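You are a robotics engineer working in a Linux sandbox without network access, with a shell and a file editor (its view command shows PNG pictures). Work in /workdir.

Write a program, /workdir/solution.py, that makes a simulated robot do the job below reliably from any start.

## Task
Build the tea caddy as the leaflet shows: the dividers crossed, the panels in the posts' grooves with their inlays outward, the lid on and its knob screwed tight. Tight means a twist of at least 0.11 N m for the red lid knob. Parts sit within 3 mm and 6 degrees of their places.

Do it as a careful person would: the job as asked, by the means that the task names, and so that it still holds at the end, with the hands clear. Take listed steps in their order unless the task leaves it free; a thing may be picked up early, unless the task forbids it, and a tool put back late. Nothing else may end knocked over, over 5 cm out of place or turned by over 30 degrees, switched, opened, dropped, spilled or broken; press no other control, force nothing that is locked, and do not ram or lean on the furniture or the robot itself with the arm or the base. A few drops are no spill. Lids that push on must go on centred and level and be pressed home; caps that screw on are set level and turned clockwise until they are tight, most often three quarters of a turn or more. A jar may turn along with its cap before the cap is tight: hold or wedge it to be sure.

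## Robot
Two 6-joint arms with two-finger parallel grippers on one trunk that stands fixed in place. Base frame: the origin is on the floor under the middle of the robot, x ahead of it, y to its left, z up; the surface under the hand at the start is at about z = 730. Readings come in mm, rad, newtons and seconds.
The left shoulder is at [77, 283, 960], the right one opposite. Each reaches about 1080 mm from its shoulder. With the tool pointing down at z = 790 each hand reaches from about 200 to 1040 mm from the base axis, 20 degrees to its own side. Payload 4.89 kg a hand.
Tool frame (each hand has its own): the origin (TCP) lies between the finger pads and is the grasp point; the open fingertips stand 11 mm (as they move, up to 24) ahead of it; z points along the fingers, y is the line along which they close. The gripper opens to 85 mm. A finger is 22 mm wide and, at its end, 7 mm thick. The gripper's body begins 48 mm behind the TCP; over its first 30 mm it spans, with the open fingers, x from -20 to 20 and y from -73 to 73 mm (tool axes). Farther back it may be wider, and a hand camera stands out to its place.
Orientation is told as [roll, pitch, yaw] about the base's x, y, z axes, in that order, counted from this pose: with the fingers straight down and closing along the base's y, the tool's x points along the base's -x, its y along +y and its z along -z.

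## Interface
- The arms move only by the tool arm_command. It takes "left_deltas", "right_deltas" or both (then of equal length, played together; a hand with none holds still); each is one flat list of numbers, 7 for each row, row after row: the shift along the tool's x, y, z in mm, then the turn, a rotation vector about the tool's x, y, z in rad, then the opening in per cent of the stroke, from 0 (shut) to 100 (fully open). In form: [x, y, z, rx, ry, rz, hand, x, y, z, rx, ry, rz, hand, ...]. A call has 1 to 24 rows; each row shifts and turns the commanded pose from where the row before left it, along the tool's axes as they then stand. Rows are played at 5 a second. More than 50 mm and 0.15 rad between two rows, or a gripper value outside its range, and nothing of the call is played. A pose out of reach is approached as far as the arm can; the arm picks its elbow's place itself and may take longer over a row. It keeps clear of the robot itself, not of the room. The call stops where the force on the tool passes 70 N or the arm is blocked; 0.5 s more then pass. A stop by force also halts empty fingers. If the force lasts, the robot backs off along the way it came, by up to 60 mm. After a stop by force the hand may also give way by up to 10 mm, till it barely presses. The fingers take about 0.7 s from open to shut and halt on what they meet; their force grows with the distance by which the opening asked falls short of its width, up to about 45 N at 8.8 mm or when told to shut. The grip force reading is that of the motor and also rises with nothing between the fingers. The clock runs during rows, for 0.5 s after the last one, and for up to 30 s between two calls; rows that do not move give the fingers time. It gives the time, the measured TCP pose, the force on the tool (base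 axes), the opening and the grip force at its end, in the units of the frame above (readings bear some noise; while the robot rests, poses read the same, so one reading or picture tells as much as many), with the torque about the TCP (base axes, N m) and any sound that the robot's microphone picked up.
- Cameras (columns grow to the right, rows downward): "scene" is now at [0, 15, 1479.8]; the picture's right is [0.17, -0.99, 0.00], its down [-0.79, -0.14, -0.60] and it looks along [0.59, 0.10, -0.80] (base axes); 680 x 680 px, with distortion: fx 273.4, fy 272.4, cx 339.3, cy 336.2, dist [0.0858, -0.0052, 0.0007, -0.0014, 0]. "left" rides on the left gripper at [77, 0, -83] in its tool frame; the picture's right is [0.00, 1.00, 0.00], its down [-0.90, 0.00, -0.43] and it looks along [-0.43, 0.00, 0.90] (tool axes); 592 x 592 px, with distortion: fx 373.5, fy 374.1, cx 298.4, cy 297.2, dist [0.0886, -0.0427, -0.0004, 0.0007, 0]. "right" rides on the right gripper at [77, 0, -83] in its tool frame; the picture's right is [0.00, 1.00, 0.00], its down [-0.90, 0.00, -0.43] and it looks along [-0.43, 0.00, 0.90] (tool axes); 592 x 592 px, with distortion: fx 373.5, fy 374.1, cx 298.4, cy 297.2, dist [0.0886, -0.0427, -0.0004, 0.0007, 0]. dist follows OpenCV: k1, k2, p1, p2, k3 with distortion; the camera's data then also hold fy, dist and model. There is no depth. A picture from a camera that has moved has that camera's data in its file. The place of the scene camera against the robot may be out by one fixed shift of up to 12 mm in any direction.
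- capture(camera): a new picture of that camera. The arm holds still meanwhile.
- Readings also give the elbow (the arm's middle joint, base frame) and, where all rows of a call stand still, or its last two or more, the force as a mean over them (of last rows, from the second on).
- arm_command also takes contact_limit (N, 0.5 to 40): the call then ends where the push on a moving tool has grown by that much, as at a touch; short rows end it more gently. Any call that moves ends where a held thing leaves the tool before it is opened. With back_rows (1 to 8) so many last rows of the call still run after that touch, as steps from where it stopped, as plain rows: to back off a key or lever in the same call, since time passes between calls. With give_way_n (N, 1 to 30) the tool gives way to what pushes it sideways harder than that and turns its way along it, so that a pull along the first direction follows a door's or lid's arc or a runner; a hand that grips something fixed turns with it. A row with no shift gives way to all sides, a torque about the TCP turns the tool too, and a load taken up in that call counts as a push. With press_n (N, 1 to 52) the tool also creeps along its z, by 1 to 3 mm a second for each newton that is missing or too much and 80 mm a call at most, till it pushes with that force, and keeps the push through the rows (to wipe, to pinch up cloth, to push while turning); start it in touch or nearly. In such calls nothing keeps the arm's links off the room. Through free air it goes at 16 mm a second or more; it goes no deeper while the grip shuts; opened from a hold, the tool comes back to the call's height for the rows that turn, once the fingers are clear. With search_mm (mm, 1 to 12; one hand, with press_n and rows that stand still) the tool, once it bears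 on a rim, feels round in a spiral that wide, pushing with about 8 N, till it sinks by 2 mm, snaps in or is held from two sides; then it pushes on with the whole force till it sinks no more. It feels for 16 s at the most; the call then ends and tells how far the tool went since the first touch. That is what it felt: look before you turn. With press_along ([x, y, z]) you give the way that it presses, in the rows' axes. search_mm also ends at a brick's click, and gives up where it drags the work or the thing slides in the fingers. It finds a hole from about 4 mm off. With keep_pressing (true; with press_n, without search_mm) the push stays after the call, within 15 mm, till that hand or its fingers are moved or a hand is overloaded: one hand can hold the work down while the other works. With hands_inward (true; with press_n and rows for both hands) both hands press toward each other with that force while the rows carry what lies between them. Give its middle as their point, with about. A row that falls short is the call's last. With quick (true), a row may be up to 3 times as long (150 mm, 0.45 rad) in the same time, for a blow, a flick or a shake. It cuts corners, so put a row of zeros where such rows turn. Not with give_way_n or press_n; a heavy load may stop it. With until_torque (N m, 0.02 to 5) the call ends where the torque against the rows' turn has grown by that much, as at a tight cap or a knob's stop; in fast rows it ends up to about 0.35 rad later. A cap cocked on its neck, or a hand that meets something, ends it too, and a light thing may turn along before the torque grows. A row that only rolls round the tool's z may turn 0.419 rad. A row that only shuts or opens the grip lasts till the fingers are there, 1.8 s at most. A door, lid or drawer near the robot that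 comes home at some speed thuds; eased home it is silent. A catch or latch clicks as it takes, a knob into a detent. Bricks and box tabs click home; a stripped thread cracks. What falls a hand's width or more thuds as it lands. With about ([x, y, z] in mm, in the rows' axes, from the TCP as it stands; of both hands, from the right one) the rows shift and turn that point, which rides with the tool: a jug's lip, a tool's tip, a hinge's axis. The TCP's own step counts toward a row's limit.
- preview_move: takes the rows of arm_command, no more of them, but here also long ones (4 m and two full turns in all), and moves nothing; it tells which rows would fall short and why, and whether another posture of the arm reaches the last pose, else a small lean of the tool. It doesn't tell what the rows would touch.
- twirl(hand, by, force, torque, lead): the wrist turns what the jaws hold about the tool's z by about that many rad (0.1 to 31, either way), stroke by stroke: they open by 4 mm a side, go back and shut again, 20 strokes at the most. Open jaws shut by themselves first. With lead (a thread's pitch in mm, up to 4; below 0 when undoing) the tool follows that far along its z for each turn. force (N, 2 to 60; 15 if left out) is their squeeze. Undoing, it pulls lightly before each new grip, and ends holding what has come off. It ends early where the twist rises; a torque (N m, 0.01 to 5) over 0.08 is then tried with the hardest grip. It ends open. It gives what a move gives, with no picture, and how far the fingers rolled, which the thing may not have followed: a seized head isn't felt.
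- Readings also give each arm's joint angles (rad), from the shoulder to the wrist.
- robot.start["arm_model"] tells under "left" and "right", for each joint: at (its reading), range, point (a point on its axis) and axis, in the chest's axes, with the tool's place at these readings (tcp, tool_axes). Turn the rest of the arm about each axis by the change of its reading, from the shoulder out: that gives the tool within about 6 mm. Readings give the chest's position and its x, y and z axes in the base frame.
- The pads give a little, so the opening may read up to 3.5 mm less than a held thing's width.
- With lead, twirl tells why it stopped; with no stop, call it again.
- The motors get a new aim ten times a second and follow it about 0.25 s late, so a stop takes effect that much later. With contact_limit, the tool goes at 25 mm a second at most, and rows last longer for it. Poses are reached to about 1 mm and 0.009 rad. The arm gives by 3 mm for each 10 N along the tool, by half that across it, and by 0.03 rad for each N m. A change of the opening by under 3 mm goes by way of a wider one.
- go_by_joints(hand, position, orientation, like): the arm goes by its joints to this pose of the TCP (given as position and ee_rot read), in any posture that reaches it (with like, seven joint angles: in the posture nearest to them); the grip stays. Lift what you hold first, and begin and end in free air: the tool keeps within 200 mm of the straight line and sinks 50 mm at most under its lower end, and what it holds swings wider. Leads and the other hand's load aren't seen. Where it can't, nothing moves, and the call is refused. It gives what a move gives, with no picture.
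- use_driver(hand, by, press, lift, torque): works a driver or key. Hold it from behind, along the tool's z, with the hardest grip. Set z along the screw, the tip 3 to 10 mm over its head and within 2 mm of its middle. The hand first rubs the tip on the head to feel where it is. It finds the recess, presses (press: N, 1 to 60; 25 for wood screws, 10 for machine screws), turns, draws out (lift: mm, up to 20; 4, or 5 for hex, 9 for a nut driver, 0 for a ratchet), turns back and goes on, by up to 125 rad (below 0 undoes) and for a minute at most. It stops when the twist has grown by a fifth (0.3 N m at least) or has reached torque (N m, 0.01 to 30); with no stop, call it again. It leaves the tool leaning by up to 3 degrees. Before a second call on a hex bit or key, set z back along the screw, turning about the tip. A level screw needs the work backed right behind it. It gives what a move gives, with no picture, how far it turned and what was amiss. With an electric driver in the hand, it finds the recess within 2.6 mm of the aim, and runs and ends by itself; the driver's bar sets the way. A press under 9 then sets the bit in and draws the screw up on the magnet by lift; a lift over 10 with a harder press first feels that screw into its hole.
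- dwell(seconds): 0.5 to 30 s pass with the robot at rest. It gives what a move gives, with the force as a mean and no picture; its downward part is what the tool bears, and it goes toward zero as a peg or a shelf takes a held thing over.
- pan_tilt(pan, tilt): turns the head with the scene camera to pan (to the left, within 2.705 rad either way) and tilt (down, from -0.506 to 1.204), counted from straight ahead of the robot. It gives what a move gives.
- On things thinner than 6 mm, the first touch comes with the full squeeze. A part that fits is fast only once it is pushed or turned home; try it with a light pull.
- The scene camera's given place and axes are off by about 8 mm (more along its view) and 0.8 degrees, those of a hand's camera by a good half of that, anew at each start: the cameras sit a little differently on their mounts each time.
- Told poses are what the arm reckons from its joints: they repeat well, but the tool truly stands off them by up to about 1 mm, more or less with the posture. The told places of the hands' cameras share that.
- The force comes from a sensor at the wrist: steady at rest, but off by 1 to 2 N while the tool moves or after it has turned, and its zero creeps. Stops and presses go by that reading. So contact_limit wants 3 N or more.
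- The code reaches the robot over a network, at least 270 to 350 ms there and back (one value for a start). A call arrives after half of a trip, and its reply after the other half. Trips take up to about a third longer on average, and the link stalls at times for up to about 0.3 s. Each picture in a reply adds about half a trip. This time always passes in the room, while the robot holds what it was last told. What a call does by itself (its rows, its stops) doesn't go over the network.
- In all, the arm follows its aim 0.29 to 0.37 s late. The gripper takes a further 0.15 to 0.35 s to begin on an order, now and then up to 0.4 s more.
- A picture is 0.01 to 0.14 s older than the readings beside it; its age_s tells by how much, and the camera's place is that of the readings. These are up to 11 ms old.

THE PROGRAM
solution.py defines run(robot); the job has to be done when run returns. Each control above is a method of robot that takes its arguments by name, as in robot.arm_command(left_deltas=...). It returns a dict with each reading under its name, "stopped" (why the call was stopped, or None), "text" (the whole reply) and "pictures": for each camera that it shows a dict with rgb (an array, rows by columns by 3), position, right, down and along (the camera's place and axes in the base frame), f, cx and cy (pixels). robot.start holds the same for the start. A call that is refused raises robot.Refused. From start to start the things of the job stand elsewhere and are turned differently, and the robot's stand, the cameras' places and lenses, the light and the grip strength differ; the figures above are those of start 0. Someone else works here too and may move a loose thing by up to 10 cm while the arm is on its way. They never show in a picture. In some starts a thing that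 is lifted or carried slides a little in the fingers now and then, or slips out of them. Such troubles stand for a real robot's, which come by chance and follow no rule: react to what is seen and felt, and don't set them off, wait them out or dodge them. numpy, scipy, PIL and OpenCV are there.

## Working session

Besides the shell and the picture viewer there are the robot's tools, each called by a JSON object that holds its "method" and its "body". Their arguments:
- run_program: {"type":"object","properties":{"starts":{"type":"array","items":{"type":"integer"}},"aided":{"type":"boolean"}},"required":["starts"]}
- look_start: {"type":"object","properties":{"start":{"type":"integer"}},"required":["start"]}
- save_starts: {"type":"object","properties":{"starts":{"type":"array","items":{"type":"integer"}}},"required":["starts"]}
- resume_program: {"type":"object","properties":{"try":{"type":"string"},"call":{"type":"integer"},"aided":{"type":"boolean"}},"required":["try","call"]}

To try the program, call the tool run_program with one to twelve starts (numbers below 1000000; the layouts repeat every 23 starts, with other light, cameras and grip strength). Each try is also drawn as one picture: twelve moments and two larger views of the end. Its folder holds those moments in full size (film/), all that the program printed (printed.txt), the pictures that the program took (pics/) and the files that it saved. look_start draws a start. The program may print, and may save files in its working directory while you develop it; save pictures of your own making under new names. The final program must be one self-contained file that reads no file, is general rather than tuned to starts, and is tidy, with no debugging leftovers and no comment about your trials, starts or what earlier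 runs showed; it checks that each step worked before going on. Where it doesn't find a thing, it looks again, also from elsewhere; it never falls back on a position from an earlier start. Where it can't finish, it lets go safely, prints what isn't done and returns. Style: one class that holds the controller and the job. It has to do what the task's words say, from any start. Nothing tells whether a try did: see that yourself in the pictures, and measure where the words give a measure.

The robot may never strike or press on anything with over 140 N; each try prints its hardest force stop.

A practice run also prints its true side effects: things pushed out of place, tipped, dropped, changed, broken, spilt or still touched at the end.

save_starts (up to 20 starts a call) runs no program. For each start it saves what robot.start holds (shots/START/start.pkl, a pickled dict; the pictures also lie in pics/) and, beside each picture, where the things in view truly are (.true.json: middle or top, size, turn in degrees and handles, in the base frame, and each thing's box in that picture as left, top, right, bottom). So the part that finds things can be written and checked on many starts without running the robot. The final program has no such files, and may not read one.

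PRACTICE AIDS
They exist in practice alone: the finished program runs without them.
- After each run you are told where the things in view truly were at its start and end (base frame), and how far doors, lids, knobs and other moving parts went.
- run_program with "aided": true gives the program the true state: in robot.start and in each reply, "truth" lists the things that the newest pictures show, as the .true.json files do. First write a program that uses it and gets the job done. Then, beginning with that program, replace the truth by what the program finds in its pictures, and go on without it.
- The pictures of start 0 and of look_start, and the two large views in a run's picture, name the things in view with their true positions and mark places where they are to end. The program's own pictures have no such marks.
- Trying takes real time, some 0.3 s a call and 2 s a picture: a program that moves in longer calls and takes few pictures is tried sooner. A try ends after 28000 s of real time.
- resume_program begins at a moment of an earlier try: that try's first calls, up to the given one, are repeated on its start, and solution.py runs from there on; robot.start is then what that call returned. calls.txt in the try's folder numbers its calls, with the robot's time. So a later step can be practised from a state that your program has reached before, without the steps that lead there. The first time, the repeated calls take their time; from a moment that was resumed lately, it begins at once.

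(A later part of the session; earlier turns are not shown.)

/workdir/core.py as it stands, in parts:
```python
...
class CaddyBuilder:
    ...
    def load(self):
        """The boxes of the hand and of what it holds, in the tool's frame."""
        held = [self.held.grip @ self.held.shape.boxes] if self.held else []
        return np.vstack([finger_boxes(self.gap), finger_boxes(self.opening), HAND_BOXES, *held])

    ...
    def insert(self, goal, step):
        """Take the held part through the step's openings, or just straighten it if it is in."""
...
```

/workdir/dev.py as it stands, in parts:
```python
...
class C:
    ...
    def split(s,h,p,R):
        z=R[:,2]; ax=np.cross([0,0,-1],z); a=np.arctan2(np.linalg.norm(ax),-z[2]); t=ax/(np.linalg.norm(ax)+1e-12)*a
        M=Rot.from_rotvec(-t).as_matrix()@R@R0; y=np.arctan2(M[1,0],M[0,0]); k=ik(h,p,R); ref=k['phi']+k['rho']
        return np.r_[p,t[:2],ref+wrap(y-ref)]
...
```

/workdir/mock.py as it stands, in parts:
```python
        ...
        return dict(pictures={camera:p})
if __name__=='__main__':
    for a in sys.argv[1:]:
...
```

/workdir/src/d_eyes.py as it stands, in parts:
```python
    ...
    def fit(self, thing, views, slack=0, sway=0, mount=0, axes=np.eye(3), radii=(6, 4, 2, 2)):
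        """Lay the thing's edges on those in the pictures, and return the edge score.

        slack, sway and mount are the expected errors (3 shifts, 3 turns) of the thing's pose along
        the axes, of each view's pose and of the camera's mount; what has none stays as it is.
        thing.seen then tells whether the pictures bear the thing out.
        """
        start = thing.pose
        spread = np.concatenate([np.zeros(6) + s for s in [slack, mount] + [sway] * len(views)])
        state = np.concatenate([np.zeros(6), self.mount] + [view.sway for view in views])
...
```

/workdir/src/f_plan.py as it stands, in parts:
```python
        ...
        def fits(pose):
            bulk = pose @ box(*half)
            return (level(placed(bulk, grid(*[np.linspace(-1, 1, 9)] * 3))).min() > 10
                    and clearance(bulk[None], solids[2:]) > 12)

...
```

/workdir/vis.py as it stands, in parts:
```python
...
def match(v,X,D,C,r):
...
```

```bash
cd /workdir; export OMP_NUM_THREADS=1; (timeout 560 python3 mock.py 7 > /tmp/o7.txt 2>&1 &) ; timeout 560 python3 mock.py 21; sleep 20; cat /tmp/o7.txt; for n in 21 7; do grep -h "MISHAP\|check\|MOCK\|Error\|SHIFT\|END\|REST" /tmp/mock$n.txt | cut -c1-150; done
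```

```text
a panel: the panel does not reach its seat
The caddy is built.
21 sim 827 s, 457 calls, cpu 73, picks 21, minc 99.0 14
a panel: the panel does not reach its seat
The caddy is built.
7 sim 778 s, 437 calls, cpu 64, picks 20, minc 99.0 14
     #48 t72 cpu20 check [-0.06 -0.11  0.12] [-0.23  0.24  0.06] True
     #65 t96 cpu22 check [ 0.13 -0.14 -0.18] [-0.14 -0.07  0.2 ] True
     #84 t127 cpu24 check [-0.02  0.09 -0.05] [ 0.01 -0.25  0.  ] True
   #84 t127 cpu24 pick divider [-324.48  138.72    4.01] [179.81   0.14  -0.11] REST [440.  58.  -5.] [ 127.28 -127.28   -0.  ] w 5.0 tcp [ 21.   0. -
     #112 t176 cpu27 track divider [-0.21 -0.09  2.29] [-0.02  0.44  0.  ] seen True SHIFT n 85 q 0.40 
     #123 t193 cpu27 check [0.6  0.88 0.1 ] [-0.29 -0.1   0.02] True
     #144 t224 cpu31 check [-0.13  0.24  0.19] [ 0.41 -0.02  0.4 ] True
     #165 t255 cpu34 check [-0.07  0.06  0.02] [-0.09 -0.04  0.25] True
   #169 t261 cpu37 pick post [  48.82 -164.7   -14.18] [89.85 10.32 10.07] REST [340. -42.  17.] [ 0.  0. 15.] w 22.0 tcp [-0. 15. 14.] lean 45>45 rol
     #206 t326 cpu41 check [0.17 0.32 0.29] [-0.29  0.4  -0.19] True
   #210 t334 cpu44 pick post [-288.47  243.15  -13.96] [  13.43 -120.18 -120.24] REST [340. -42.  -5.] [  15.7  -119.27 -119.27] w 22.0 tcp [  0.  16.
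   #230 t369 cpu47 pick post [339.96 -41.22  -5.61] [  15.8  -118.87 -119.68] REST [340. -42.  -5.] [ 75.73 -58.11 -58.11] w 66.0 tcp [0. 9. 0.] lean 
   #249 t405 cpu51 pick post [339.97 -41.79  -5.32] [ 75.86 -58.51 -58.33] REST [340. -42.  17.] [  -0.   -0. -165.] w 22.0 tcp [-0. 15. 14.] lean 45>
     #260 t427 cpu52 track post [-0.02  2.19  0.67] [-4.22 -0.06  0.02] seen True SHIFT n 130 q 0.24 
     #287 t466 cpu56 check [-0.27 -0.27  0.15] [ 0.02 -0.26 -0.36] True
     #298 t484 cpu57 track panel [-0.13  0.11 -1.61] [-0.06 -0.32 -0.04] seen True SHIFT n 94 q 0.42 
     #306 t497 cpu58 track panel [ 0.86 -0.53  0.3 ] [-1.    0.44  0.03] seen True SHIFT n 120 q 0.51 
     #306 t497 cpu58 check [ 0.86 -0.53  0.3 ] [-1.    0.44  0.03] True
     #315 t513 cpu59 track panel [ 0.04  0.06 -1.42] [-0.03 -0.45  0.01] seen True SHIFT n 94 q 0.46 
     #325 t528 cpu60 check [ 0.38 -0.23 -0.02] [-0.16 -0.17  0.01] True
     #334 t546 cpu60 track panel [-0.11 -0.08 -1.35] [ 0.04  0.52 -0.03] seen True SHIFT n 92 q 0.44 
   #342 t556 cpu61 MISHAP Mishap('the panel does not reach its seat')
     #364 t589 cpu63 track panel [-0.01 -0.06 -1.39] [ 0.02  0.47 -0.02] seen True SHIFT n 94 q 0.46 
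     #374 t604 cpu64 check [-0.36  0.07 -0.07] [ 0.    0.26 -0.03] True
     #382 t618 cpu65 track panel [ 0.08  0.04 -1.31] [-0.01 -0.54 -0.04] seen True SHIFT n 94 q 0.44 
     #392 t633 cpu66 track panel [ 0.42 -0.29  0.87] [-0.67 -0.32 -0.04] seen True SHIFT n 92 q 0.52 
     #392 t633 cpu66 check [ 0.42 -0.29  0.87] [-0.67 -0.32 -0.04] True
     #413 t663 cpu69 check [ 0.02 -0.08 -0.2 ] [-0.09 -0.05  0.01] True
     #438 t800 cpu71 check [-0.37 -0.22  0.  ] [ 0.05  0.05 -0.02] True
     #439 t800 cpu71 track lid [ 0.04 -0.05 -0.09] [-0.14 -0.   -9.74] seen True SHIFT n 335 q 0.39 
     #443 t808 cpu72 check [ 0.01 -0.02  0.05] [-0.09  0.02 -9.74] True
     #456 t823 cpu73 check [ 0.03 -0.07 -0.  ] [-0.04  0.02 -0.23] True
#457 t827 cpu73 END []
   #31 t47 cpu19 pick divider [-324.58    3.02    3.93] [-0.04 -0.03 -0.04] REST [180. -42.   4.] [ 0.  0. -0.] w 5.0 tcp [ 6.  0. 25.] lean 22>23 rol
     #68 t106 cpu23 check [ 0.07  0.11 -0.11] [ 0.17  0.09 -0.04] True
   #68 t106 cpu23 pick divider [-324.64  -64.85    3.91] [ 0.17  0.01 -0.02] REST [180. -42.   4.] [ 0.  0. -0.] w 5.0 tcp [ 6.  0. 25.] lean 23>23 ro
     #105 t162 cpu27 check [-0.24 -0.08 -0.16] [ 0.    0.27 -0.14] True
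   #105 t162 cpu27 pick divider [-324.52   70.84    4.03] [179.83   0.11  -0.12] REST [180. -42.   4.] [180.    -0.01  -0.  ] w 5.0 tcp [  6.   0. -25
     #145 t226 cpu31 check [ 0.19 -0.05 -0.19] [ 0.15 -0.22 -0.05] True
   #145 t226 cpu31 pick divider [-324.56  138.86    3.9 ] [179.8   -0.04   0.11] REST [180. -42.   4.] [180.    -0.01  -0.  ] w 5.0 tcp [  6.  -0. -25
     #184 t290 cpu34 check [-0.18  0.15  0.19] [-0.15 -0.28  0.04] True
     #205 t322 cpu38 check [ 0.25 -0.21  0.24] [-0.07 -0.1   0.04] True
     #226 t353 cpu41 check [-0.1   0.04  0.05] [0.24 0.06 0.  ] True
     #247 t386 cpu44 check [0.05 0.02 0.04] [ 0.04 -0.17 -0.14] True
     #268 t416 cpu48 check [-0.05  0.06  0.18] [-0.2  -0.01 -0.08] True
   #286 t450 cpu49 MISHAP Mishap('the panel does not reach its seat')
     #318 t497 cpu52 check [-0.3   0.04 -0.1 ] [-0.01  0.4  -0.02] True
     #336 t522 cpu53 check [0.44 0.08 0.01] [-0.01 -0.08 -0.09] True
     #354 t550 cpu55 check [-0.27 -0.04 -0.06] [-0.02 -0.51 -0.1 ] True
     #372 t579 cpu56 check [0.5  0.05 0.1 ] [-0.01  0.21 -0.08] True
     #394 t614 cpu59 check [-0.06 -0.14 -0.1 ] [0.46 0.01 0.07] True
     #418 t751 cpu61 check [0.18 0.19 0.01] [-0.    0.03 -0.  ] True
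     #419 t751 cpu61 track lid [-0.22 -0.09 -0.03] [ 0.46  0.01 -9.66] seen True SHIFT n 350 q 0.37 
     #423 t758 cpu62 check [-0.07 -0.13  0.02] [ 0.49 -0.03 -9.68] True
     #436 t775 cpu64 check [-0.11 -0.03 -0.05] [ 0.4  -0.02 -0.17] True
#437 t778 cpu64 END []
```

{"method": "run_program", "body": {"starts": [4,7,21,0,15,10], "aided": true}}

```text
start 4: the program ran to its end; ended at 830 s after 473 calls; force stops 0; side effects: none; picture: runs/012_start4/film.png
truly, at the start (base frame, mm): grooved corner post middle [858.0, 64.0, 772.0], turned -118.0 degrees; inlaid side panel middle [824.0, 371.0, 767.0], turned -135.0 degrees; slotted divider middle [923.0, 470.0, 759.0], turned -135.0 degrees; grooved corner post middle [632.0, 304.0, 763.0], turned -64.0 degrees; inlaid side panel middle [872.0, 323.0, 767.0], turned -135.0 degrees; slotted divider middle [971.0, 422.0, 759.0], turned -135.0 degrees; grooved corner post middle [522.0, -58.0, 772.0], turned -74.0 degrees; inlaid side panel middle [920.0, 275.0, 767.0], turned -135.0 degrees; slotted divider middle [1019.0, 374.0, 759.0], turned -135.0 degrees; grooved corner post middle [467.0, -25.0, 772.0], turned 35.0 degrees; inlaid side panel middle [968.0, 227.0, 767.0], turned -135.0 degrees; slotted divider middle [1067.0, 326.0, 759.0], turned -135.0 degrees; veneered caddy lid middle [694.0, -92.0, 756.0], turned 48.0 degrees; red lid knob middle [437.0, -106.0, 745.0], turned -164.0 degrees; caddy base middle [739.0, 194.0, 749.0], turned -135.0 degrees; caddy leaflet middle [964.0, -117.0, 863.0], turned -131.0 degrees
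truly, at the end (base frame, mm): grooved corner post middle [739.0, 280.0, 778.0], turned -135.0 degrees; inlaid side panel middle [781.0, 152.0, 783.0], turned 45.0 degrees; slotted divider middle [752.0, 181.0, 775.0], turned -135.0 degrees; grooved corner post middle [824.0, 194.0, 778.0], turned 135.0 degrees; inlaid side panel middle [696.0, 237.0, 783.0], turned -135.0 degrees; slotted divider middle [726.0, 208.0, 775.0], turned -135.0 degrees; grooved corner post middle [654.0, 195.0, 778.0], turned -45.0 degrees; inlaid side panel middle [697.0, 152.0, 783.0], turned -45.0 degrees; slotted divider middle [753.0, 208.0, 775.0], turned 135.0 degrees; grooved corner post middle [739.0, 109.0, 778.0], turned 45.0 degrees; inlaid side panel middle [782.0, 237.0, 783.0], turned 135.0 degrees; slotted divider middle [726.0, 181.0, 775.0], turned -45.0 degrees; veneered caddy lid middle [556.0, -73.0, 756.0], turned 15.0 degrees; red lid knob middle [556.0, -73.0, 786.0], turned -169.0 degrees; rough oak board middle [679.0, -651.0, 791.0], turned 45.0 degrees
the knob: the knob does not go in
the knob: the knob met something on the way down
the knob: the knob met something on the way down
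the knob: the knob met something on the way down
the knob: the knob met something on the way down
the knob: the knob met something on the way down
Stopped: gave up on the knob
Not done: the knob

start 7: the program ran to its end; ended at 929 s after 518 calls; force stops 0; side effects: none; picture: runs/012_start7/film.png
truly, at the start (base frame, mm): grooved corner post middle [930.0, -575.0, 763.0], turned 127.0 degrees; inlaid side panel middle [895.0, -270.0, 767.0], turned -180.0 degrees; slotted divider middle [1035.0, -270.0, 759.0], turned -180.0 degrees; grooved corner post middle [799.0, -207.0, 763.0], turned -49.0 degrees; inlaid side panel middle [895.0, -338.0, 767.0], turned -180.0 degrees; slotted divider middle [1035.0, -338.0, 759.0], turned -180.0 degrees; grooved corner post middle [556.0, -462.0, 772.0], turned -84.0 degrees; inlaid side panel middle [895.0, -406.0, 767.0], turned -180.0 degrees; slotted divider middle [1035.0, -406.0, 759.0], turned -180.0 degrees; grooved corner post middle [645.0, -202.0, 763.0], turned 163.0 degrees; inlaid side panel middle [895.0, -474.0, 767.0], turned -180.0 degrees; slotted divider middle [1035.0, -474.0, 759.0], turned -180.0 degrees; veneered caddy lid middle [329.0, -302.0, 756.0], turned 110.0 degrees; red lid knob middle [435.0, -464.0, 754.0], turned -6.0 degrees; caddy leaflet middle [662.0, -722.0, 863.0], turned 180.0 degrees; caddy base middle [710.0, -335.0, 749.0], turned -180.0 degrees
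truly, at the end (base frame, mm): grooved corner post middle [770.0, -395.0, 778.0], turned 89.0 degrees; inlaid side panel middle [650.0, -335.0, 783.0], turned -90.0 degrees; slotted divider middle [710.0, -316.0, 775.0], turned 180.0 degrees; grooved corner post middle [650.0, -275.0, 778.0], turned -89.0 degrees; inlaid side panel middle [710.0, -275.0, 783.0], turned 180.0 degrees; slotted divider middle [710.0, -354.0, 775.0], turned 180.0 degrees; grooved corner post middle [650.0, -395.0, 778.0], turned 0.0 degrees; inlaid side panel middle [771.0, -334.0, 783.0], turned 90.0 degrees; slotted divider middle [729.0, -335.0, 775.0], turned 90.0 degrees; grooved corner post middle [770.0, -274.0, 778.0], turned 180.0 degrees; inlaid side panel middle [709.0, -394.0, 783.0], turned 0.0 degrees; slotted divider middle [691.0, -334.0, 775.0], turned 90.0 degrees; veneered caddy lid middle [535.0, -375.0, 760.0], turned 152.0 degrees; red lid knob middle [533.0, -375.0, 790.0], turned -2.0 degrees; caddy base middle [710.0, -335.0, 749.0], turned 180.0 degrees; caddy parts board middle [710.0, -375.0, 740.0], turned -180.0 degrees
the knob: the knob does not go in
the knob: the knob met something on the way down
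the knob: the knob met something on the way down
the knob: the knob met something on the way down
the knob: the knob met something on the way down
the knob: the knob met something on the way down
Stopped: gave up on the knob
Not done: the knob

start 21: the program ran to its end; ended at 448 s after 229 calls; force stops 0; side effects: none; picture: runs/012_start21/film.png
truly, at the start (base frame, mm): grooved corner post middle [1080.0, 262.0, 741.0], turned 58.0 degrees; inlaid side panel middle [788.0, 407.0, 767.0], turned -135.0 degrees; slotted divider middle [887.0, 506.0, 759.0], turned -135.0 degrees; grooved corner post middle [553.0, 312.0, 741.0], turned -122.0 degrees; inlaid side panel middle [837.0, 358.0, 767.0], turned -135.0 degrees; slotted divider middle [936.0, 457.0, 759.0], turned -135.0 degrees; grooved corner post middle [622.0, 378.0, 763.0], turned 48.0 degrees; inlaid side panel middle [885.0, 310.0, 767.0], turned -135.0 degrees; slotted divider middle [984.0, 409.0, 759.0], turned -135.0 degrees; grooved corner post middle [526.0, -78.0, 772.0], turned -112.0 degrees; inlaid side panel middle [933.0, 262.0, 767.0], turned -135.0 degrees; slotted divider middle [1032.0, 361.0, 759.0], turned -135.0 degrees; veneered caddy lid middle [576.0, 83.0, 756.0], turned 113.0 degrees; red lid knob middle [410.0, 132.0, 745.0], turned -87.0 degrees; caddy base middle [704.0, 230.0, 749.0], turned -135.0 degrees; caddy leaflet middle [909.0, -78.0, 863.0], turned -150.0 degrees
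truly, at the end (base frame, mm): grooved corner post middle [1080.0, 262.0, 741.0], turned 58.0 degrees; inlaid side panel middle [788.0, 407.0, 767.0], turned -135.0 degrees; slotted divider middle [717.0, 216.0, 775.0], turned -135.0 degrees; grooved corner post middle [703.0, 145.0, 778.0], turned 45.0 degrees; inlaid side panel middle [837.0, 358.0, 767.0], turned -135.0 degrees; slotted divider middle [690.0, 243.0, 775.0], turned -135.0 degrees; grooved corner post middle [618.0, 230.0, 778.0], turned -45.0 degrees; inlaid side panel middle [885.0, 310.0, 767.0], turned -135.0 degrees; slotted divider middle [717.0, 243.0, 775.0], turned -45.0 degrees; grooved corner post middle [704.0, 314.0, 778.0], turned -135.0 degrees; inlaid side panel middle [933.0, 262.0, 767.0], turned -135.0 degrees; slotted divider middle [690.0, 216.0, 775.0], turned 135.0 degrees; veneered caddy lid middle [576.0, 83.0, 756.0], turned 113.0 degrees; red lid knob middle [410.0, 132.0, 745.0], turned -87.0 degrees; rough oak board middle [643.0, -615.0, 791.0], turned 45.0 degrees
a post: no way was found to grasp the post
a post: no way was found to grasp the post
a post: no way was found to grasp the post
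a post: no way was found to grasp the post
a post: no way was found to grasp the post
a post: no way was found to grasp the post
Stopped: gave up on a post
Not done: a post, a panel, a panel, a panel, a panel, the lid, the knob

start 0: the program ran to its end; ended at 1095 s after 531 calls; force stops 0; side effects: none; picture: runs/012_start0/film.png
truly, at the start (base frame, mm): grooved corner post middle [768.0, 13.0, 763.0], turned 128.0 degrees; inlaid side panel middle [788.0, 407.0, 767.0], turned -135.0 degrees; slotted divider middle [887.0, 506.0, 759.0], turned -135.0 degrees; grooved corner post middle [691.0, 13.0, 772.0], turned 13.0 degrees; inlaid side panel middle [837.0, 358.0, 767.0], turned -135.0 degrees; slotted divider middle [936.0, 457.0, 759.0], turned -135.0 degrees; grooved corner post middle [561.0, 327.0, 763.0], turned 95.0 degrees; inlaid side panel middle [885.0, 310.0, 767.0], turned -135.0 degrees; slotted divider middle [984.0, 409.0, 759.0], turned -135.0 degrees; grooved corner post middle [971.0, 165.0, 763.0], turned -95.0 degrees; inlaid side panel middle [933.0, 262.0, 767.0], turned -135.0 degrees; slotted divider middle [1032.0, 361.0, 759.0], turned -135.0 degrees; veneered caddy lid middle [539.0, 78.0, 756.0], turned 2.0 degrees; red lid knob middle [553.0, 299.0, 745.0], turned 153.0 degrees; caddy base middle [704.0, 230.0, 749.0], turned -135.0 degrees; caddy parts board middle [732.0, 202.0, 740.0], turned -135.0 degrees
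truly, at the end (base frame, mm): grooved corner post middle [704.0, 315.0, 778.0], turned -136.0 degrees; grooved corner post middle [618.0, 231.0, 778.0], turned -46.0 degrees; inlaid side panel middle [660.0, 188.0, 783.0], turned -45.0 degrees; grooved corner post middle [702.0, 145.0, 778.0], turned 44.0 degrees; inlaid side panel middle [661.0, 273.0, 783.0], turned -136.0 degrees; veneered caddy lid middle [704.0, 230.0, 822.0], turned 45.0 degrees; red lid knob middle [704.0, 230.0, 848.0], turned -110.0 degrees; rough oak board middle [643.0, -615.0, 791.0], turned 45.0 degrees
an upper divider: the divider does not go in
The caddy is built.

start 15: the program ran to its end; ended at 439 s after 247 calls; force stops 0; side effects: none; picture: runs/012_start15/film.png
truly, at the start (base frame, mm): grooved corner post middle [1026.0, 217.0, 763.0], turned -6.0 degrees; inlaid side panel middle [788.0, 407.0, 767.0], turned -135.0 degrees; slotted divider middle [887.0, 506.0, 759.0], turned -135.0 degrees; grooved corner post middle [628.0, 25.0, 772.0], turned -89.0 degrees; inlaid side panel middle [837.0, 358.0, 767.0], turned -135.0 degrees; slotted divider middle [936.0, 457.0, 759.0], turned -135.0 degrees; grooved corner post middle [539.0, 113.0, 772.0], turned -105.0 degrees; inlaid side panel middle [885.0, 310.0, 767.0], turned -135.0 degrees; slotted divider middle [984.0, 409.0, 759.0], turned -135.0 degrees; grooved corner post middle [610.0, -40.0, 772.0], turned -138.0 degrees; inlaid side panel middle [933.0, 262.0, 767.0], turned -135.0 degrees; slotted divider middle [1032.0, 361.0, 759.0], turned -135.0 degrees; veneered caddy lid middle [451.0, -69.0, 756.0], turned -85.0 degrees; red lid knob middle [452.0, 164.0, 745.0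], turned -156.0 degrees; caddy base middle [704.0, 230.0, 749.0], turned -135.0 degrees; caddy parts board middle [732.0, 202.0, 740.0], turned -135.0 degrees
truly, at the end (base frame, mm): grooved corner post middle [1026.0, 217.0, 763.0], turned -6.0 degrees; inlaid side panel middle [788.0, 407.0, 767.0], turned -135.0 degrees; slotted divider middle [716.0, 216.0, 775.0], turned -135.0 degrees; grooved corner post middle [628.0, 25.0, 772.0], turned -89.0 degrees; inlaid side panel middle [837.0, 358.0, 767.0], turned -135.0 degrees; slotted divider middle [690.0, 243.0, 775.0], turned -135.0 degrees; grooved corner post middle [539.0, 113.0, 772.0], turned -105.0 degrees; inlaid side panel middle [885.0, 310.0, 767.0], turned -135.0 degrees; slotted divider middle [717.0, 243.0, 775.0], turned 135.0 degrees; grooved corner post middle [610.0, -40.0, 772.0], turned -138.0 degrees; inlaid side panel middle [933.0, 262.0, 767.0], turned -135.0 degrees; slotted divider middle [654.0, 129.0, 745.0], turned 133.0 degrees; veneered caddy lid middle [451.0, -69.0, 756.0], turned -85.0 degrees; red lid knob middle [452.0, 164.0, 745.0], turned -156.0 degrees; rough oak board middle [643.0, -615.0, 791.0], turned 45.0 degrees
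an upper divider: the divider does not reach its seat
an upper divider: the divider does not reach its seat
an upper divider: the divider does not go in
an upper divider: the divider slipped out of the fingers
an upper divider: no way was found to grasp the divider
an upper divider: no way was found to grasp the divider
Stopped: gave up on an upper divider
Not done: an upper divider, a post, a post, a post, a post, a panel, a panel, a panel, a panel, the lid, the knob

start 10: the program ran to its end; ended at 1016 s after 548 calls; force stops 0; side effects: none; picture: runs/012_start10/film.png
truly, at the start (base frame, mm): grooved corner post middle [544.0, 227.0, 741.0], turned -119.0 degrees; inlaid side panel middle [824.0, 371.0, 767.0], turned -135.0 degrees; slotted divider middle [923.0, 470.0, 759.0], turned -135.0 degrees; grooved corner post middle [786.0, -24.0, 772.0], turned -6.0 degrees; inlaid side panel middle [872.0, 323.0, 767.0], turned -135.0 degrees; slotted divider middle [971.0, 422.0, 759.0], turned -135.0 degrees; grooved corner post middle [867.0, 273.0, 772.0], turned -132.0 degrees; inlaid side panel middle [920.0, 275.0, 767.0], turned -135.0 degrees; slotted divider middle [1019.0, 374.0, 759.0], turned -135.0 degrees; grooved corner post middle [896.0, 59.0, 763.0], turned -156.0 degrees; inlaid side panel middle [968.0, 227.0, 767.0], turned -135.0 degrees; slotted divider middle [1067.0, 326.0, 759.0], turned -135.0 degrees; veneered caddy lid middle [631.0, 2.0, 756.0], turned 59.0 degrees; red lid knob middle [494.0, -72.0, 754.0], turned -94.0 degrees; caddy base middle [739.0, 194.0, 749.0], turned -135.0 degrees; caddy parts board middle [767.0, 166.0, 740.0], turned -135.0 degrees
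truly, at the end (base frame, mm): grooved corner post middle [824.0, 195.0, 778.0], turned 135.0 degrees; inlaid side panel middle [782.0, 152.0, 783.0], turned 45.0 degrees; slotted divider middle [752.0, 181.0, 775.0], turned -135.0 degrees; grooved corner post middle [654.0, 195.0, 778.0], turned -45.0 degrees; inlaid side panel middle [697.0, 238.0, 783.0], turned -135.0 degrees; slotted divider middle [725.0, 208.0, 775.0], turned -135.0 degrees; grooved corner post middle [739.0, 280.0, 778.0], turned -135.0 degrees; inlaid side panel middle [697.0, 152.0, 783.0], turned -45.0 degrees; slotted divider middle [752.0, 208.0, 775.0], turned 135.0 degrees; grooved corner post middle [739.0, 109.0, 778.0], turned 45.0 degrees; inlaid side panel middle [781.0, 237.0, 783.0], turned 135.0 degrees; slotted divider middle [725.0, 181.0, 775.0], turned -45.0 degrees; veneered caddy lid middle [556.0, -73.0, 756.0], turned 29.0 degrees; red lid knob middle [556.0, -73.0, 786.0], turned -82.0 degrees; rough oak board middle [679.0, -651.0, 791.0], turned 45.0 degrees
an upper divider: the divider does not reach its seat
the knob: the knob does not go in
the knob: the knob met something on the way down
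the knob: the knob met something on the way down
the knob: the knob met something on the way down
the knob: the knob met something on the way down
the knob: the knob met something on the way down
Stopped: gave up on the knob
Not done: the knob
```

```bash
cd /workdir; cat > lg.sh <<'E'
#!/bin/bash
# lg.sh run from to
awk -v a=$2 -v b=$3 '{ if (match($0,/#[0-9]+/)) n=substr($0,RSTART+1,RLENGTH-1)+0; if (n>=a && n<=b) print }' runs/$1/log.txt | sed -E "s/ cpu[0-9]+//; s/ t[0-9]+ / /; s/\{'contact_limit': ([0-9]+)\}/L\1/; s/(stopped: )?the force on the tool changed by as much as was asked.{0,16}/TOUCH/; s/  +/ /g; s/\[ /[/g; s/ \]/]/g" | cut -c1-${4:-170}
E
chmod +x lg.sh; n=$(grep "== the knob" runs/012_start4/log.txt | grep -o '#[0-9]*' | tr -d '#'); ./lg.sh 012_start4 $n $((n+28)); echo; n=$(grep "== the knob" runs/012_start0/log.txt | grep -o '#[0-9]*' | tr -d '#'); ./lg.sh 012_start0 $((n+35)) 999 260
```

```text
 #373 sway [-0.1 -0.11 -0.08 0.32 -0.46 0.37]
 #373 track lid [0.19 -0.47 -0.7] [-0.28 0.03 0.19] seen True n 391 q 0.40 TRUTH d [1. -0.9 -0.] yaw 45.0 tilt 0
 #373 check [0.19 -0.47 -0.7] [-0.28 0.03 0.19] True
#373 == the knob
 #377 recognise knob 4 [426.13 -1.06 -11.07] [-0.79 2.37 140.2] up [-0.02 0.03 1.] seen True TRUTH d [0.4 -0.3 -0.1] yaw -164.0 tilt 0
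 #377 pick knob [426.13 -1.06 -11.07] [-0.79 2.37 140.2] final w 30.0 tcp [-0. 0. 19.] lean 2>0 roll 3>-7 reach 545>621
 #379 track knob [0.84 -0.1 0.07] [0. -0. -0.02] seen True n 37 q 0.46 TRUTH d [1.2 -0.3 -0.1] yaw -164.0 tilt 0
 #381 play 21 L7 F [1.1, -0.3, 0.7] gap 43.7 tool [-1.03 0.97 0.47] [0. 0.11 0.]
 #382 gap 29.1
 #385 track knob [-2.05 2. 3.71] [0.55 0.53 0.] seen True SHIFT n 52 q 0.33 TRUTH d [-2.3 -0.2 3.5] yaw -138.0 tilt 3
 #386 align 1 [-0.55 -0.2 29.74] [0.39 -0.64 -0.07] foot [-0.38 -0.1] aim [0. 0.]
 #387 play 4 L7 F [0.1, 0.0, 0.1] gap 29.1 held [-0.78 0.06 12.25] [0.47 -0.56 -0.07]
 #388 track knob [0. 0.02 -0.04] [-0.21 -0.2 -0.] seen True n 52 q 0.34 TRUTH d [-2.5 -0.1 3.8] yaw -138.0 tilt 3
 #390 align 2 [-0.77 0.94 12.39] [0.27 -0.59 -0.02] foot [-0.62 1.01] aim [-0.41 0.91]
 #391 play 7 L4 F [-0.2, 0.2, 1.0] gap 29.1 stopped in row 4 (left hand): the force on the tool changed by as much held [-0.88 1.01 12.39] [0.35 -0.51 -0.02]
 #393 track knob [0.01 0.02 -0.05] [-0.24 -0.23 0.] seen True n 51 q 0.33 TRUTH d [-2.2 -0.1 3.6] yaw -138.0 tilt 3
 #396 align 3 [-0.55 1.12 11.81] [0.61 -0.16 -0.14] foot [-0.51 1.28] aim [-0.41 1.41]
 #397 play 6 L4 F [0.4, 0.1, 1.4] gap 29.1 stopped in row 3 (left hand): the force on the tool changed by as much held [-0.25 1.17 12.01] [0.53 -0.25 -0.14]
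 #401 align 3 [-0.26 0.29 11.98] [-0.41 0.12 -0.15] foot [-0.29 0.18] aim [-0.41 0.41]

 #476 align 1 [0.21 -0.19 119.12] [-0.4 0.44 0.41] foot [0.1 -0.29] aim [0. 0.]
 #477 play 23 L7 F [0.3, 0.3, 1.0] gap 29.6 held [0.34 -0.81 7.42] [-0.4 0.44 0.41]
 #478 track knob [-0.19 0.12 0.24] [0.03 0. -0.01] seen True n 127 q 0.51 TRUTH d [-0.7 0.3 0.5] yaw -149.0 tilt 2
 #480 align 2 [0.17 0.67 3.7] [-0. -0.03 -0.3] foot [0.17 0.67] aim [0. 0.]
 #481 play 9 L5 F [-0.5, -0.3, 1.2] gap 29.6 stopped in row 7 (left hand): the force on the tool changed by as much held [0.01 0.36 0.2] [0.04 -0.03 -0.34]
 #481 seated [0.01 0.36 0.2] [0.04 -0.03 -0.34]
 #488 recognise knob 4 [319.64 58.75 -1.] [-0.58 3.43 155.14] up [-0.02 0.04 1.] seen True TRUTH d [0.5 -0.1 0.7] yaw -150.0 tilt 0
 #488 pick knob [319.64 58.75 -1.] [-0.58 3.43 155.14] final w 30.0 tcp [0. -0. 19.] lean 3>0 roll -7>5 reach 550>577
 #490 track knob [-0.24 -0.13 -0.] [-0.02 -0.01 0.03] seen True n 41 q 0.46 TRUTH d [0.3 -0.3 0.7] yaw -150.0 tilt 0
 #492 play 19 L7 F [-0.4, -0.2, 0.4] gap 44.1 tool [-0.02 0.78 0.4] [-0. -0. -0.]
 #493 gap 30.0
 #496 track knob [0.18 -0.07 0.14] [0.2 0.11 0.] seen True n 63 q 0.32 TRUTH d [0.3 0.2 0.9] yaw -110.0 tilt 3
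 #497 align 1 [-0.54 -0.07 27.48] [-0.16 -0.5 -0.1] foot [-0.41 -0.12] aim [0. -0.]
 #498 play 3 L7 F [0.9, -0.4, 0.7] gap 30.0 held [-0.59 0.01 13.28] [-0.16 -0.5 -0.1]
 #499 track knob [0.18 -0.06 0.13] [0.23 0.14 -0.] seen True n 70 q 0.33 TRUTH d [0.3 -0.2 0.5] yaw -110.0 tilt 3
 #500 align 1 [0.61 -0.05 10.3] [0.4 0.54 0.] foot [0.47 0.05] aim [0.17 0.09]
 #501 play 5 L4 F [0.4, -0.3, 0.9] gap 30.0 held [0.83 -0.04 5.91] [0.54 0.29 0.]
 #502 play 7 L5 F [-0.1, -0.5, 0.4] gap 30.0 stopped in row 4 (left hand): the force on the tool changed by as much held [0.82 -0.17 5.8] [0.43 0.49 0.]
 #503 play 7 L8 F [0.3, 0.1, 0.6] gap 30.0 stopped in row 6 (left hand): the force on the tool changed by as much held [0.82 -0.17 5.8] [0.43 0.49 0.]
 #504 play 7 L12 F [-0.3, -0.2, 0.5] gap 30.0 stopped in row 7 (left hand): the force on the tool changed by as much held [0.96 -0.22 5.7] [0.38 0.46 0.]
 #504 seated [0.79 -0.31 1.82] [0.38 0.46 0.]
 #505 twirl None ['fingers rolled: 9.006', 'strokes: 4']
 #507 twirl None ['fingers rolled: 9.006', 'strokes: 4']
 #509 twirl the twist at the wrist rose to the torque asked for ['fingers rolled: 7.487', 'strokes: 5']
 #511 sway [-0.49 -0.24 -0. 0.57 -0.79 -1.62]
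 #511 track knob [-0.24 -0.5 0.09] [0.07 0.06 -0.] seen True n 52 q 0.37 TRUTH d [1. -0.9 -1.9] yaw -124.0 tilt 0
 #511 check [-0.24 -0.5 0.09] [0.07 0.06 -0.] True
 #512 sway [-0.43 -0.24 -0.01 0.59 -0.69 -1.43]
 #512 track lid [-0.37 -0.41 -0.03] [-0.09 0.05 -13.92] seen True SHIFT n 340 q 0.43 TRUTH d [0.8 -1. -0.6] yaw 31.0 tilt 0
 #516 check [-0.21 0.07 0.77] [0.42 0.37 -13.78] True
#516 == the lid
 #516 pick lid [0.21 -0.07 67.52] [-0.54 0.62 166.21] final w 44.0 tcp [0. -0. 22.] lean 1>0 roll -9>5 reach 575>572
 #518 track lid [-0.11 -0.07 0.02] [-0.15 -0.06 -0.02] seen True n 353 q 0.46 TRUTH d [0.6 -0.6 0.2] yaw 31.0 tilt 0
 #520 play 9 L7 F [-0.4, -0.3, 0.0] gap 58.5 tool [-0.87 0.63 -0.31] [0.11 -0.17 0.23]
 #521 gap 44.1
 #523 sway [-0.2 -0.25 0.04 0.52 0.04 -1.34]
 #523 track lid [0.2 -0.04 -0.02] [-0.24 -0.49 0.18] seen True n 276 q 0.43 TRUTH d [0.3 -0.2 0.2] yaw 31.0 tilt 0
 #525 align 2 [0.07 0.21 2.66] [-0.72 -0.16 -0.21] foot [0.12 -0.01] aim [0. 0.]
 #526 play 7 L5 F [-0.1, -0.1, -0.6] gap 44.1 stopped in row 7 (left hand): the force on the tool changed by as much held [0.07 0.13 -0.24] [-0.39 -0.33 -0.27]
 #526 seated [0.07 0.13 -0.24] [-0.39 -0.33 -0.27]
 #530 sway [0. 0. 0. 0. 0. 0.]
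 #530 track lid [0.52 -0.14 -0.03] [0.09 0.31 -0.34] seen True n 358 q 0.48 TRUTH d [0.3 -0.1 0.4] yaw 45.0 tilt 0
 #530 check [0.52 -0.14 -0.03] [0.09 0.31 -0.34] True
#531 END []
```

View /workdir/runs/012_start0/film.png

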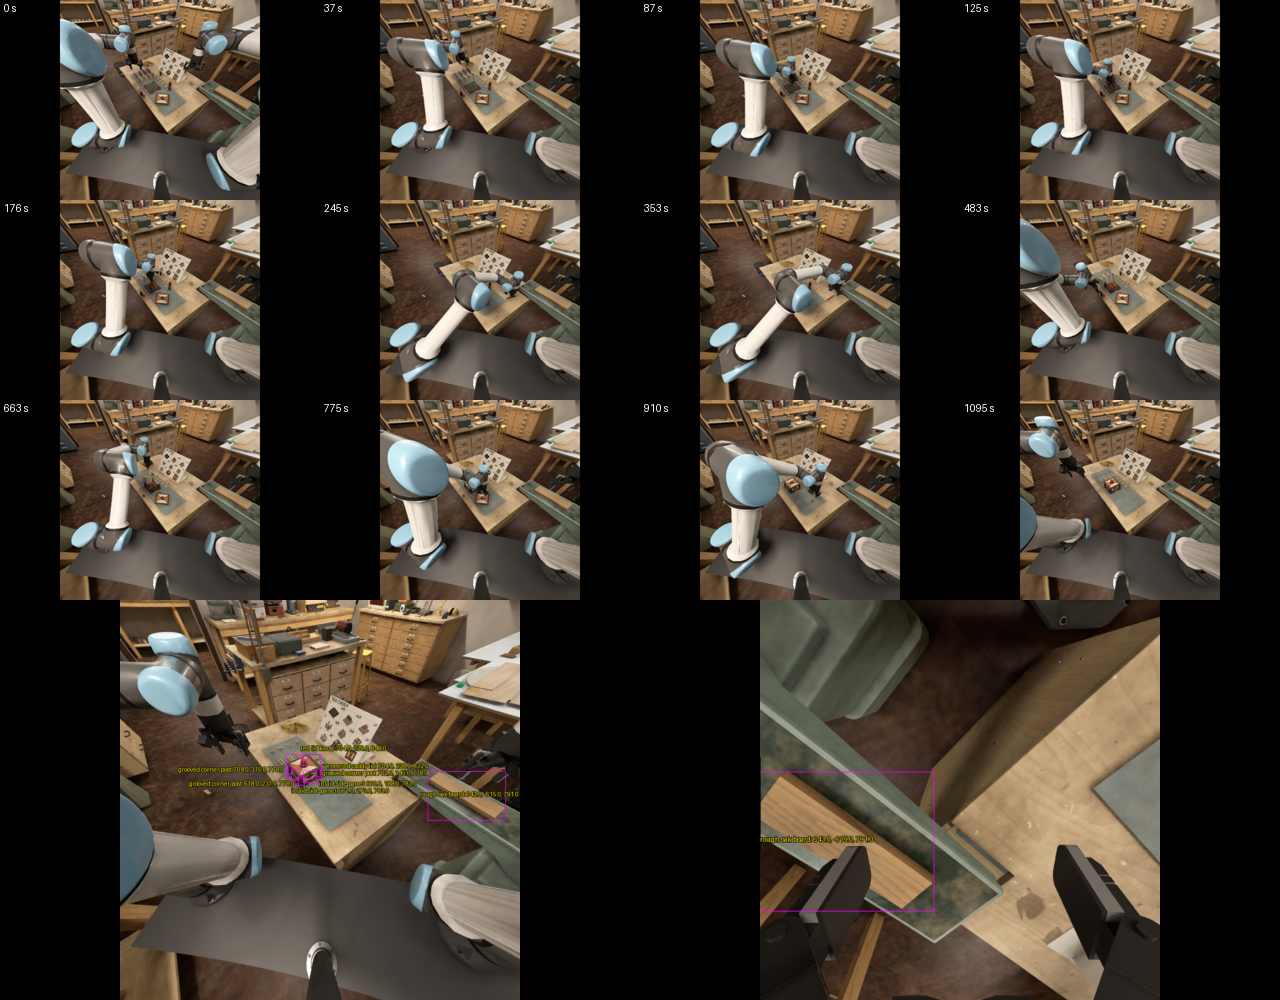

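```bash
cd /workdir; cat > rl.py <<'E'
import pickle,sys,os
import numpy as np,cv2
from PIL import Image
def stream(f):
    with open(f,'rb') as h:
        while True:
            try: yield pickle.load(h)
            except EOFError: return
def calls(run,keep=None):
    out=[]
    for i,c in enumerate(stream(f'/workdir/runs/{run}/calls.pkl')):
        if i==0: c=('start',{},c)
        if keep is not None and i not in keep: c[2].pop('pictures',None)
        out.append(c)
    return out
def pic(c): return list(c[2]['pictures'].values())[0]
def sheet(ims,f,cols):
    h=max(i.shape[0] for i in ims); w=max(i.shape[1] for i in ims); M=np.zeros((h*((len(ims)+cols-1)//cols),w*cols,3),np.uint8)
    for i,im in enumerate(ims): M[i//cols*h:i//cols*h+im.shape[0],i%cols*w:i%cols*w+im.shape[1]]=im
    Image.fromarray(M).save(f)
def tile(rgb,U,size,label,full=False,gain=1.5,B=None):
    if full or U is None or not len(U): c=np.array([296,296]); r=296
    else: c=(U.min(0)+U.max(0))/2; r=np.ptp(U,axis=0).max()/2+25
    s=size/(2*r); M=np.array([[-s,0,size/2+s*c[0]],[0,-s,size/2+s*c[1]]]); im=cv2.warpAffine(cv2.convertScaleAbs(rgb,alpha=gain),M,(size,size),flags=cv2.INTER_CUBIC)
    for P,col in((B,(255,0,255)),(U,(0,255,255))):
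        if P is not None:
            for u in P@M[:,:2].T+M[:,2]: cv2.circle(im,tuple(np.round(u).astype(int)),1 if s>1.5 else 0,col,-1)
    cv2.putText(im,label,(4,14),0,.5,(255,255,0),1); return im
if __name__=='__main__':
    size,cols=int(sys.argv[1]),int(sys.argv[2]); ims=[]
    for a in sys.argv[3:]:
        run,ns=a.split(':'); ns=ns.split(','); C=calls(run,{int(n.rstrip('f')) for n in ns}); F={}
        for f in stream(f'/workdir/runs/{run}/fits.pkl'):
            for n,kind,U,B in f: F[n]=U,B
        for n in ns:
            k=int(n.rstrip('f')); U,B=F.get(k,(None,None)); ims.append(tile(pic(C[k])['rgb'],U,size,run[4:]+' '+n,n[-1]=='f',B=B))
    sheet(ims,'/workdir/m1.png',cols)
E
python3 rl.py 400 4 012_start4:375,377,379,385,388,393 012_start0:486,488,496,499,511,478; cat > /tmp/c.py <<'E'
import sys; sys.path.insert(0,'/workdir')
from rl import *
for run in ('012_start4','012_start7','012_start10','012_start0'):
    C=calls(run,()); n0=[int(l.split()[0][1:]) for l in open(f'/workdir/runs/{run}/log.txt') if '== the knob' in l][0]; h='right' if run[-1]=='7' else 'left'; last=None
    for i,c in enumerate(C):
        if i>n0+8 and c[0]=='capture' and i<n0+60:
            T={t['name']:t for t in c[2]['truth']}; k,l=T.get('red lid knob'),T.get('veneered caddy lid')
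            if k and l: print(run,i,'knob',k['centre'],k['tilt'],'lid',l['centre'],l['tilt'],'tcp',C[i-1][2][h+'_position'])
E
python3 /tmp/c.py
```

```text
012_start4 385 knob [740.0, 194.0, 873.0] 3 lid [739.0, 195.0, 822.0] 0 tcp [741.5, 193.5, 891.6]
012_start4 388 knob [742.0, 194.0, 855.0] 3 lid [739.0, 195.0, 822.0] 0 tcp [742.9, 193.4, 873.8]
012_start4 393 knob [741.0, 195.0, 858.0] 3 lid [739.0, 195.0, 822.0] 0 tcp [742.3, 194.1, 876.8]
012_start4 407 knob [741.0, 195.0, 858.0] 3 lid [739.0, 195.0, 822.0] 0 tcp [742.9, 194.6, 876.7]
012_start4 418 knob [741.0, 194.0, 855.0] 1 lid [741.0, 193.0, 825.0] 1 tcp [742.3, 193.6, 873.3]
012_start4 428 knob [741.0, 196.0, 855.0] 0 lid [741.0, 195.0, 825.0] 0 tcp [742.5, 195.6, 873.2]
012_start7 427 knob [710.0, -335.0, 873.0] 1 lid [710.0, -335.0, 822.0] 0 tcp [710.2, -335.2, 890.5]
012_start7 430 knob [712.0, -335.0, 857.0] 3 lid [710.0, -335.0, 822.0] 0 tcp [711.9, -335.5, 873.6]
012_start7 434 knob [712.0, -335.0, 858.0] 3 lid [710.0, -335.0, 822.0] 0 tcp [712.0, -335.5, 875.5]
012_start7 447 knob [713.0, -336.0, 858.0] 4 lid [710.0, -335.0, 822.0] 0 tcp [712.7, -335.6, 875.3]
012_start7 460 knob [712.0, -336.0, 858.0] 3 lid [710.0, -335.0, 822.0] 0 tcp [711.6, -336.0, 875.1]
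012_start10 450 knob [739.0, 194.0, 873.0] 1 lid [739.0, 194.0, 822.0] 0 tcp [740.1, 193.5, 891.0]
012_start10 453 knob [741.0, 194.0, 857.0] 3 lid [739.0, 194.0, 822.0] 0 tcp [741.8, 193.7, 874.7]
012_start10 457 knob [741.0, 194.0, 858.0] 2 lid [739.0, 194.0, 822.0] 0 tcp [741.9, 193.7, 875.9]
012_start10 472 knob [741.0, 194.0, 858.0] 1 lid [739.0, 194.0, 822.0] 0 tcp [742.4, 194.1, 875.3]
012_start10 488 knob [741.0, 193.0, 855.0] 0 lid [741.0, 193.0, 825.0] 0 tcp [742.2, 193.3, 872.6]
012_start0 454 knob [561.0, 90.0, 871.0] 88 lid [703.0, 229.0, 822.0] 0 tcp [550.4, 96.7, 881.7]
012_start0 457 knob [568.0, 86.0, 762.0] 88 lid [703.0, 229.0, 822.0] 0 tcp [556.8, 92.3, 772.5]
012_start0 465 knob [568.0, 86.0, 754.0] 90 lid [703.0, 229.0, 822.0] 0 tcp [555.9, 113.7, 871.2]
012_start0 467 knob [568.0, 86.0, 754.0] 90 lid [703.0, 229.0, 822.0] 0 tcp [538.4, 85.6, 870.7]
012_start0 469 knob [568.0, 86.0, 754.0] 90 lid [703.0, 229.0, 822.0] 0 tcp [580.3, 79.9, 873.4]
012_start0 475 knob [518.0, -39.0, 873.0] 1 lid [703.0, 229.0, 822.0] 0 tcp [507.1, -31.7, 888.4]
012_start0 478 knob [519.0, -37.0, 762.0] 2 lid [703.0, 229.0, 822.0] 0 tcp [507.4, -29.9, 776.5]
012_start0 486 knob [519.0, -38.0, 754.0] 0 lid [703.0, 229.0, 822.0] 0 tcp [518.6, -12.9, 870.7]
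012_start0 488 knob [519.0, -38.0, 754.0] 0 lid [703.0, 229.0, 822.0] 0 tcp [494.3, -38.2, 870.5]
012_start0 490 knob [519.0, -38.0, 754.0] 0 lid [703.0, 229.0, 822.0] 0 tcp [520.5, -38.5, 869.5]
012_start0 496 knob [704.0, 230.0, 874.0] 3 lid [703.0, 229.0, 822.0] 0 tcp [703.8, 230.5, 893.4]
012_start0 499 knob [703.0, 229.0, 860.0] 3 lid [703.0, 229.0, 822.0] 0 tcp [702.7, 229.1, 878.9]
```

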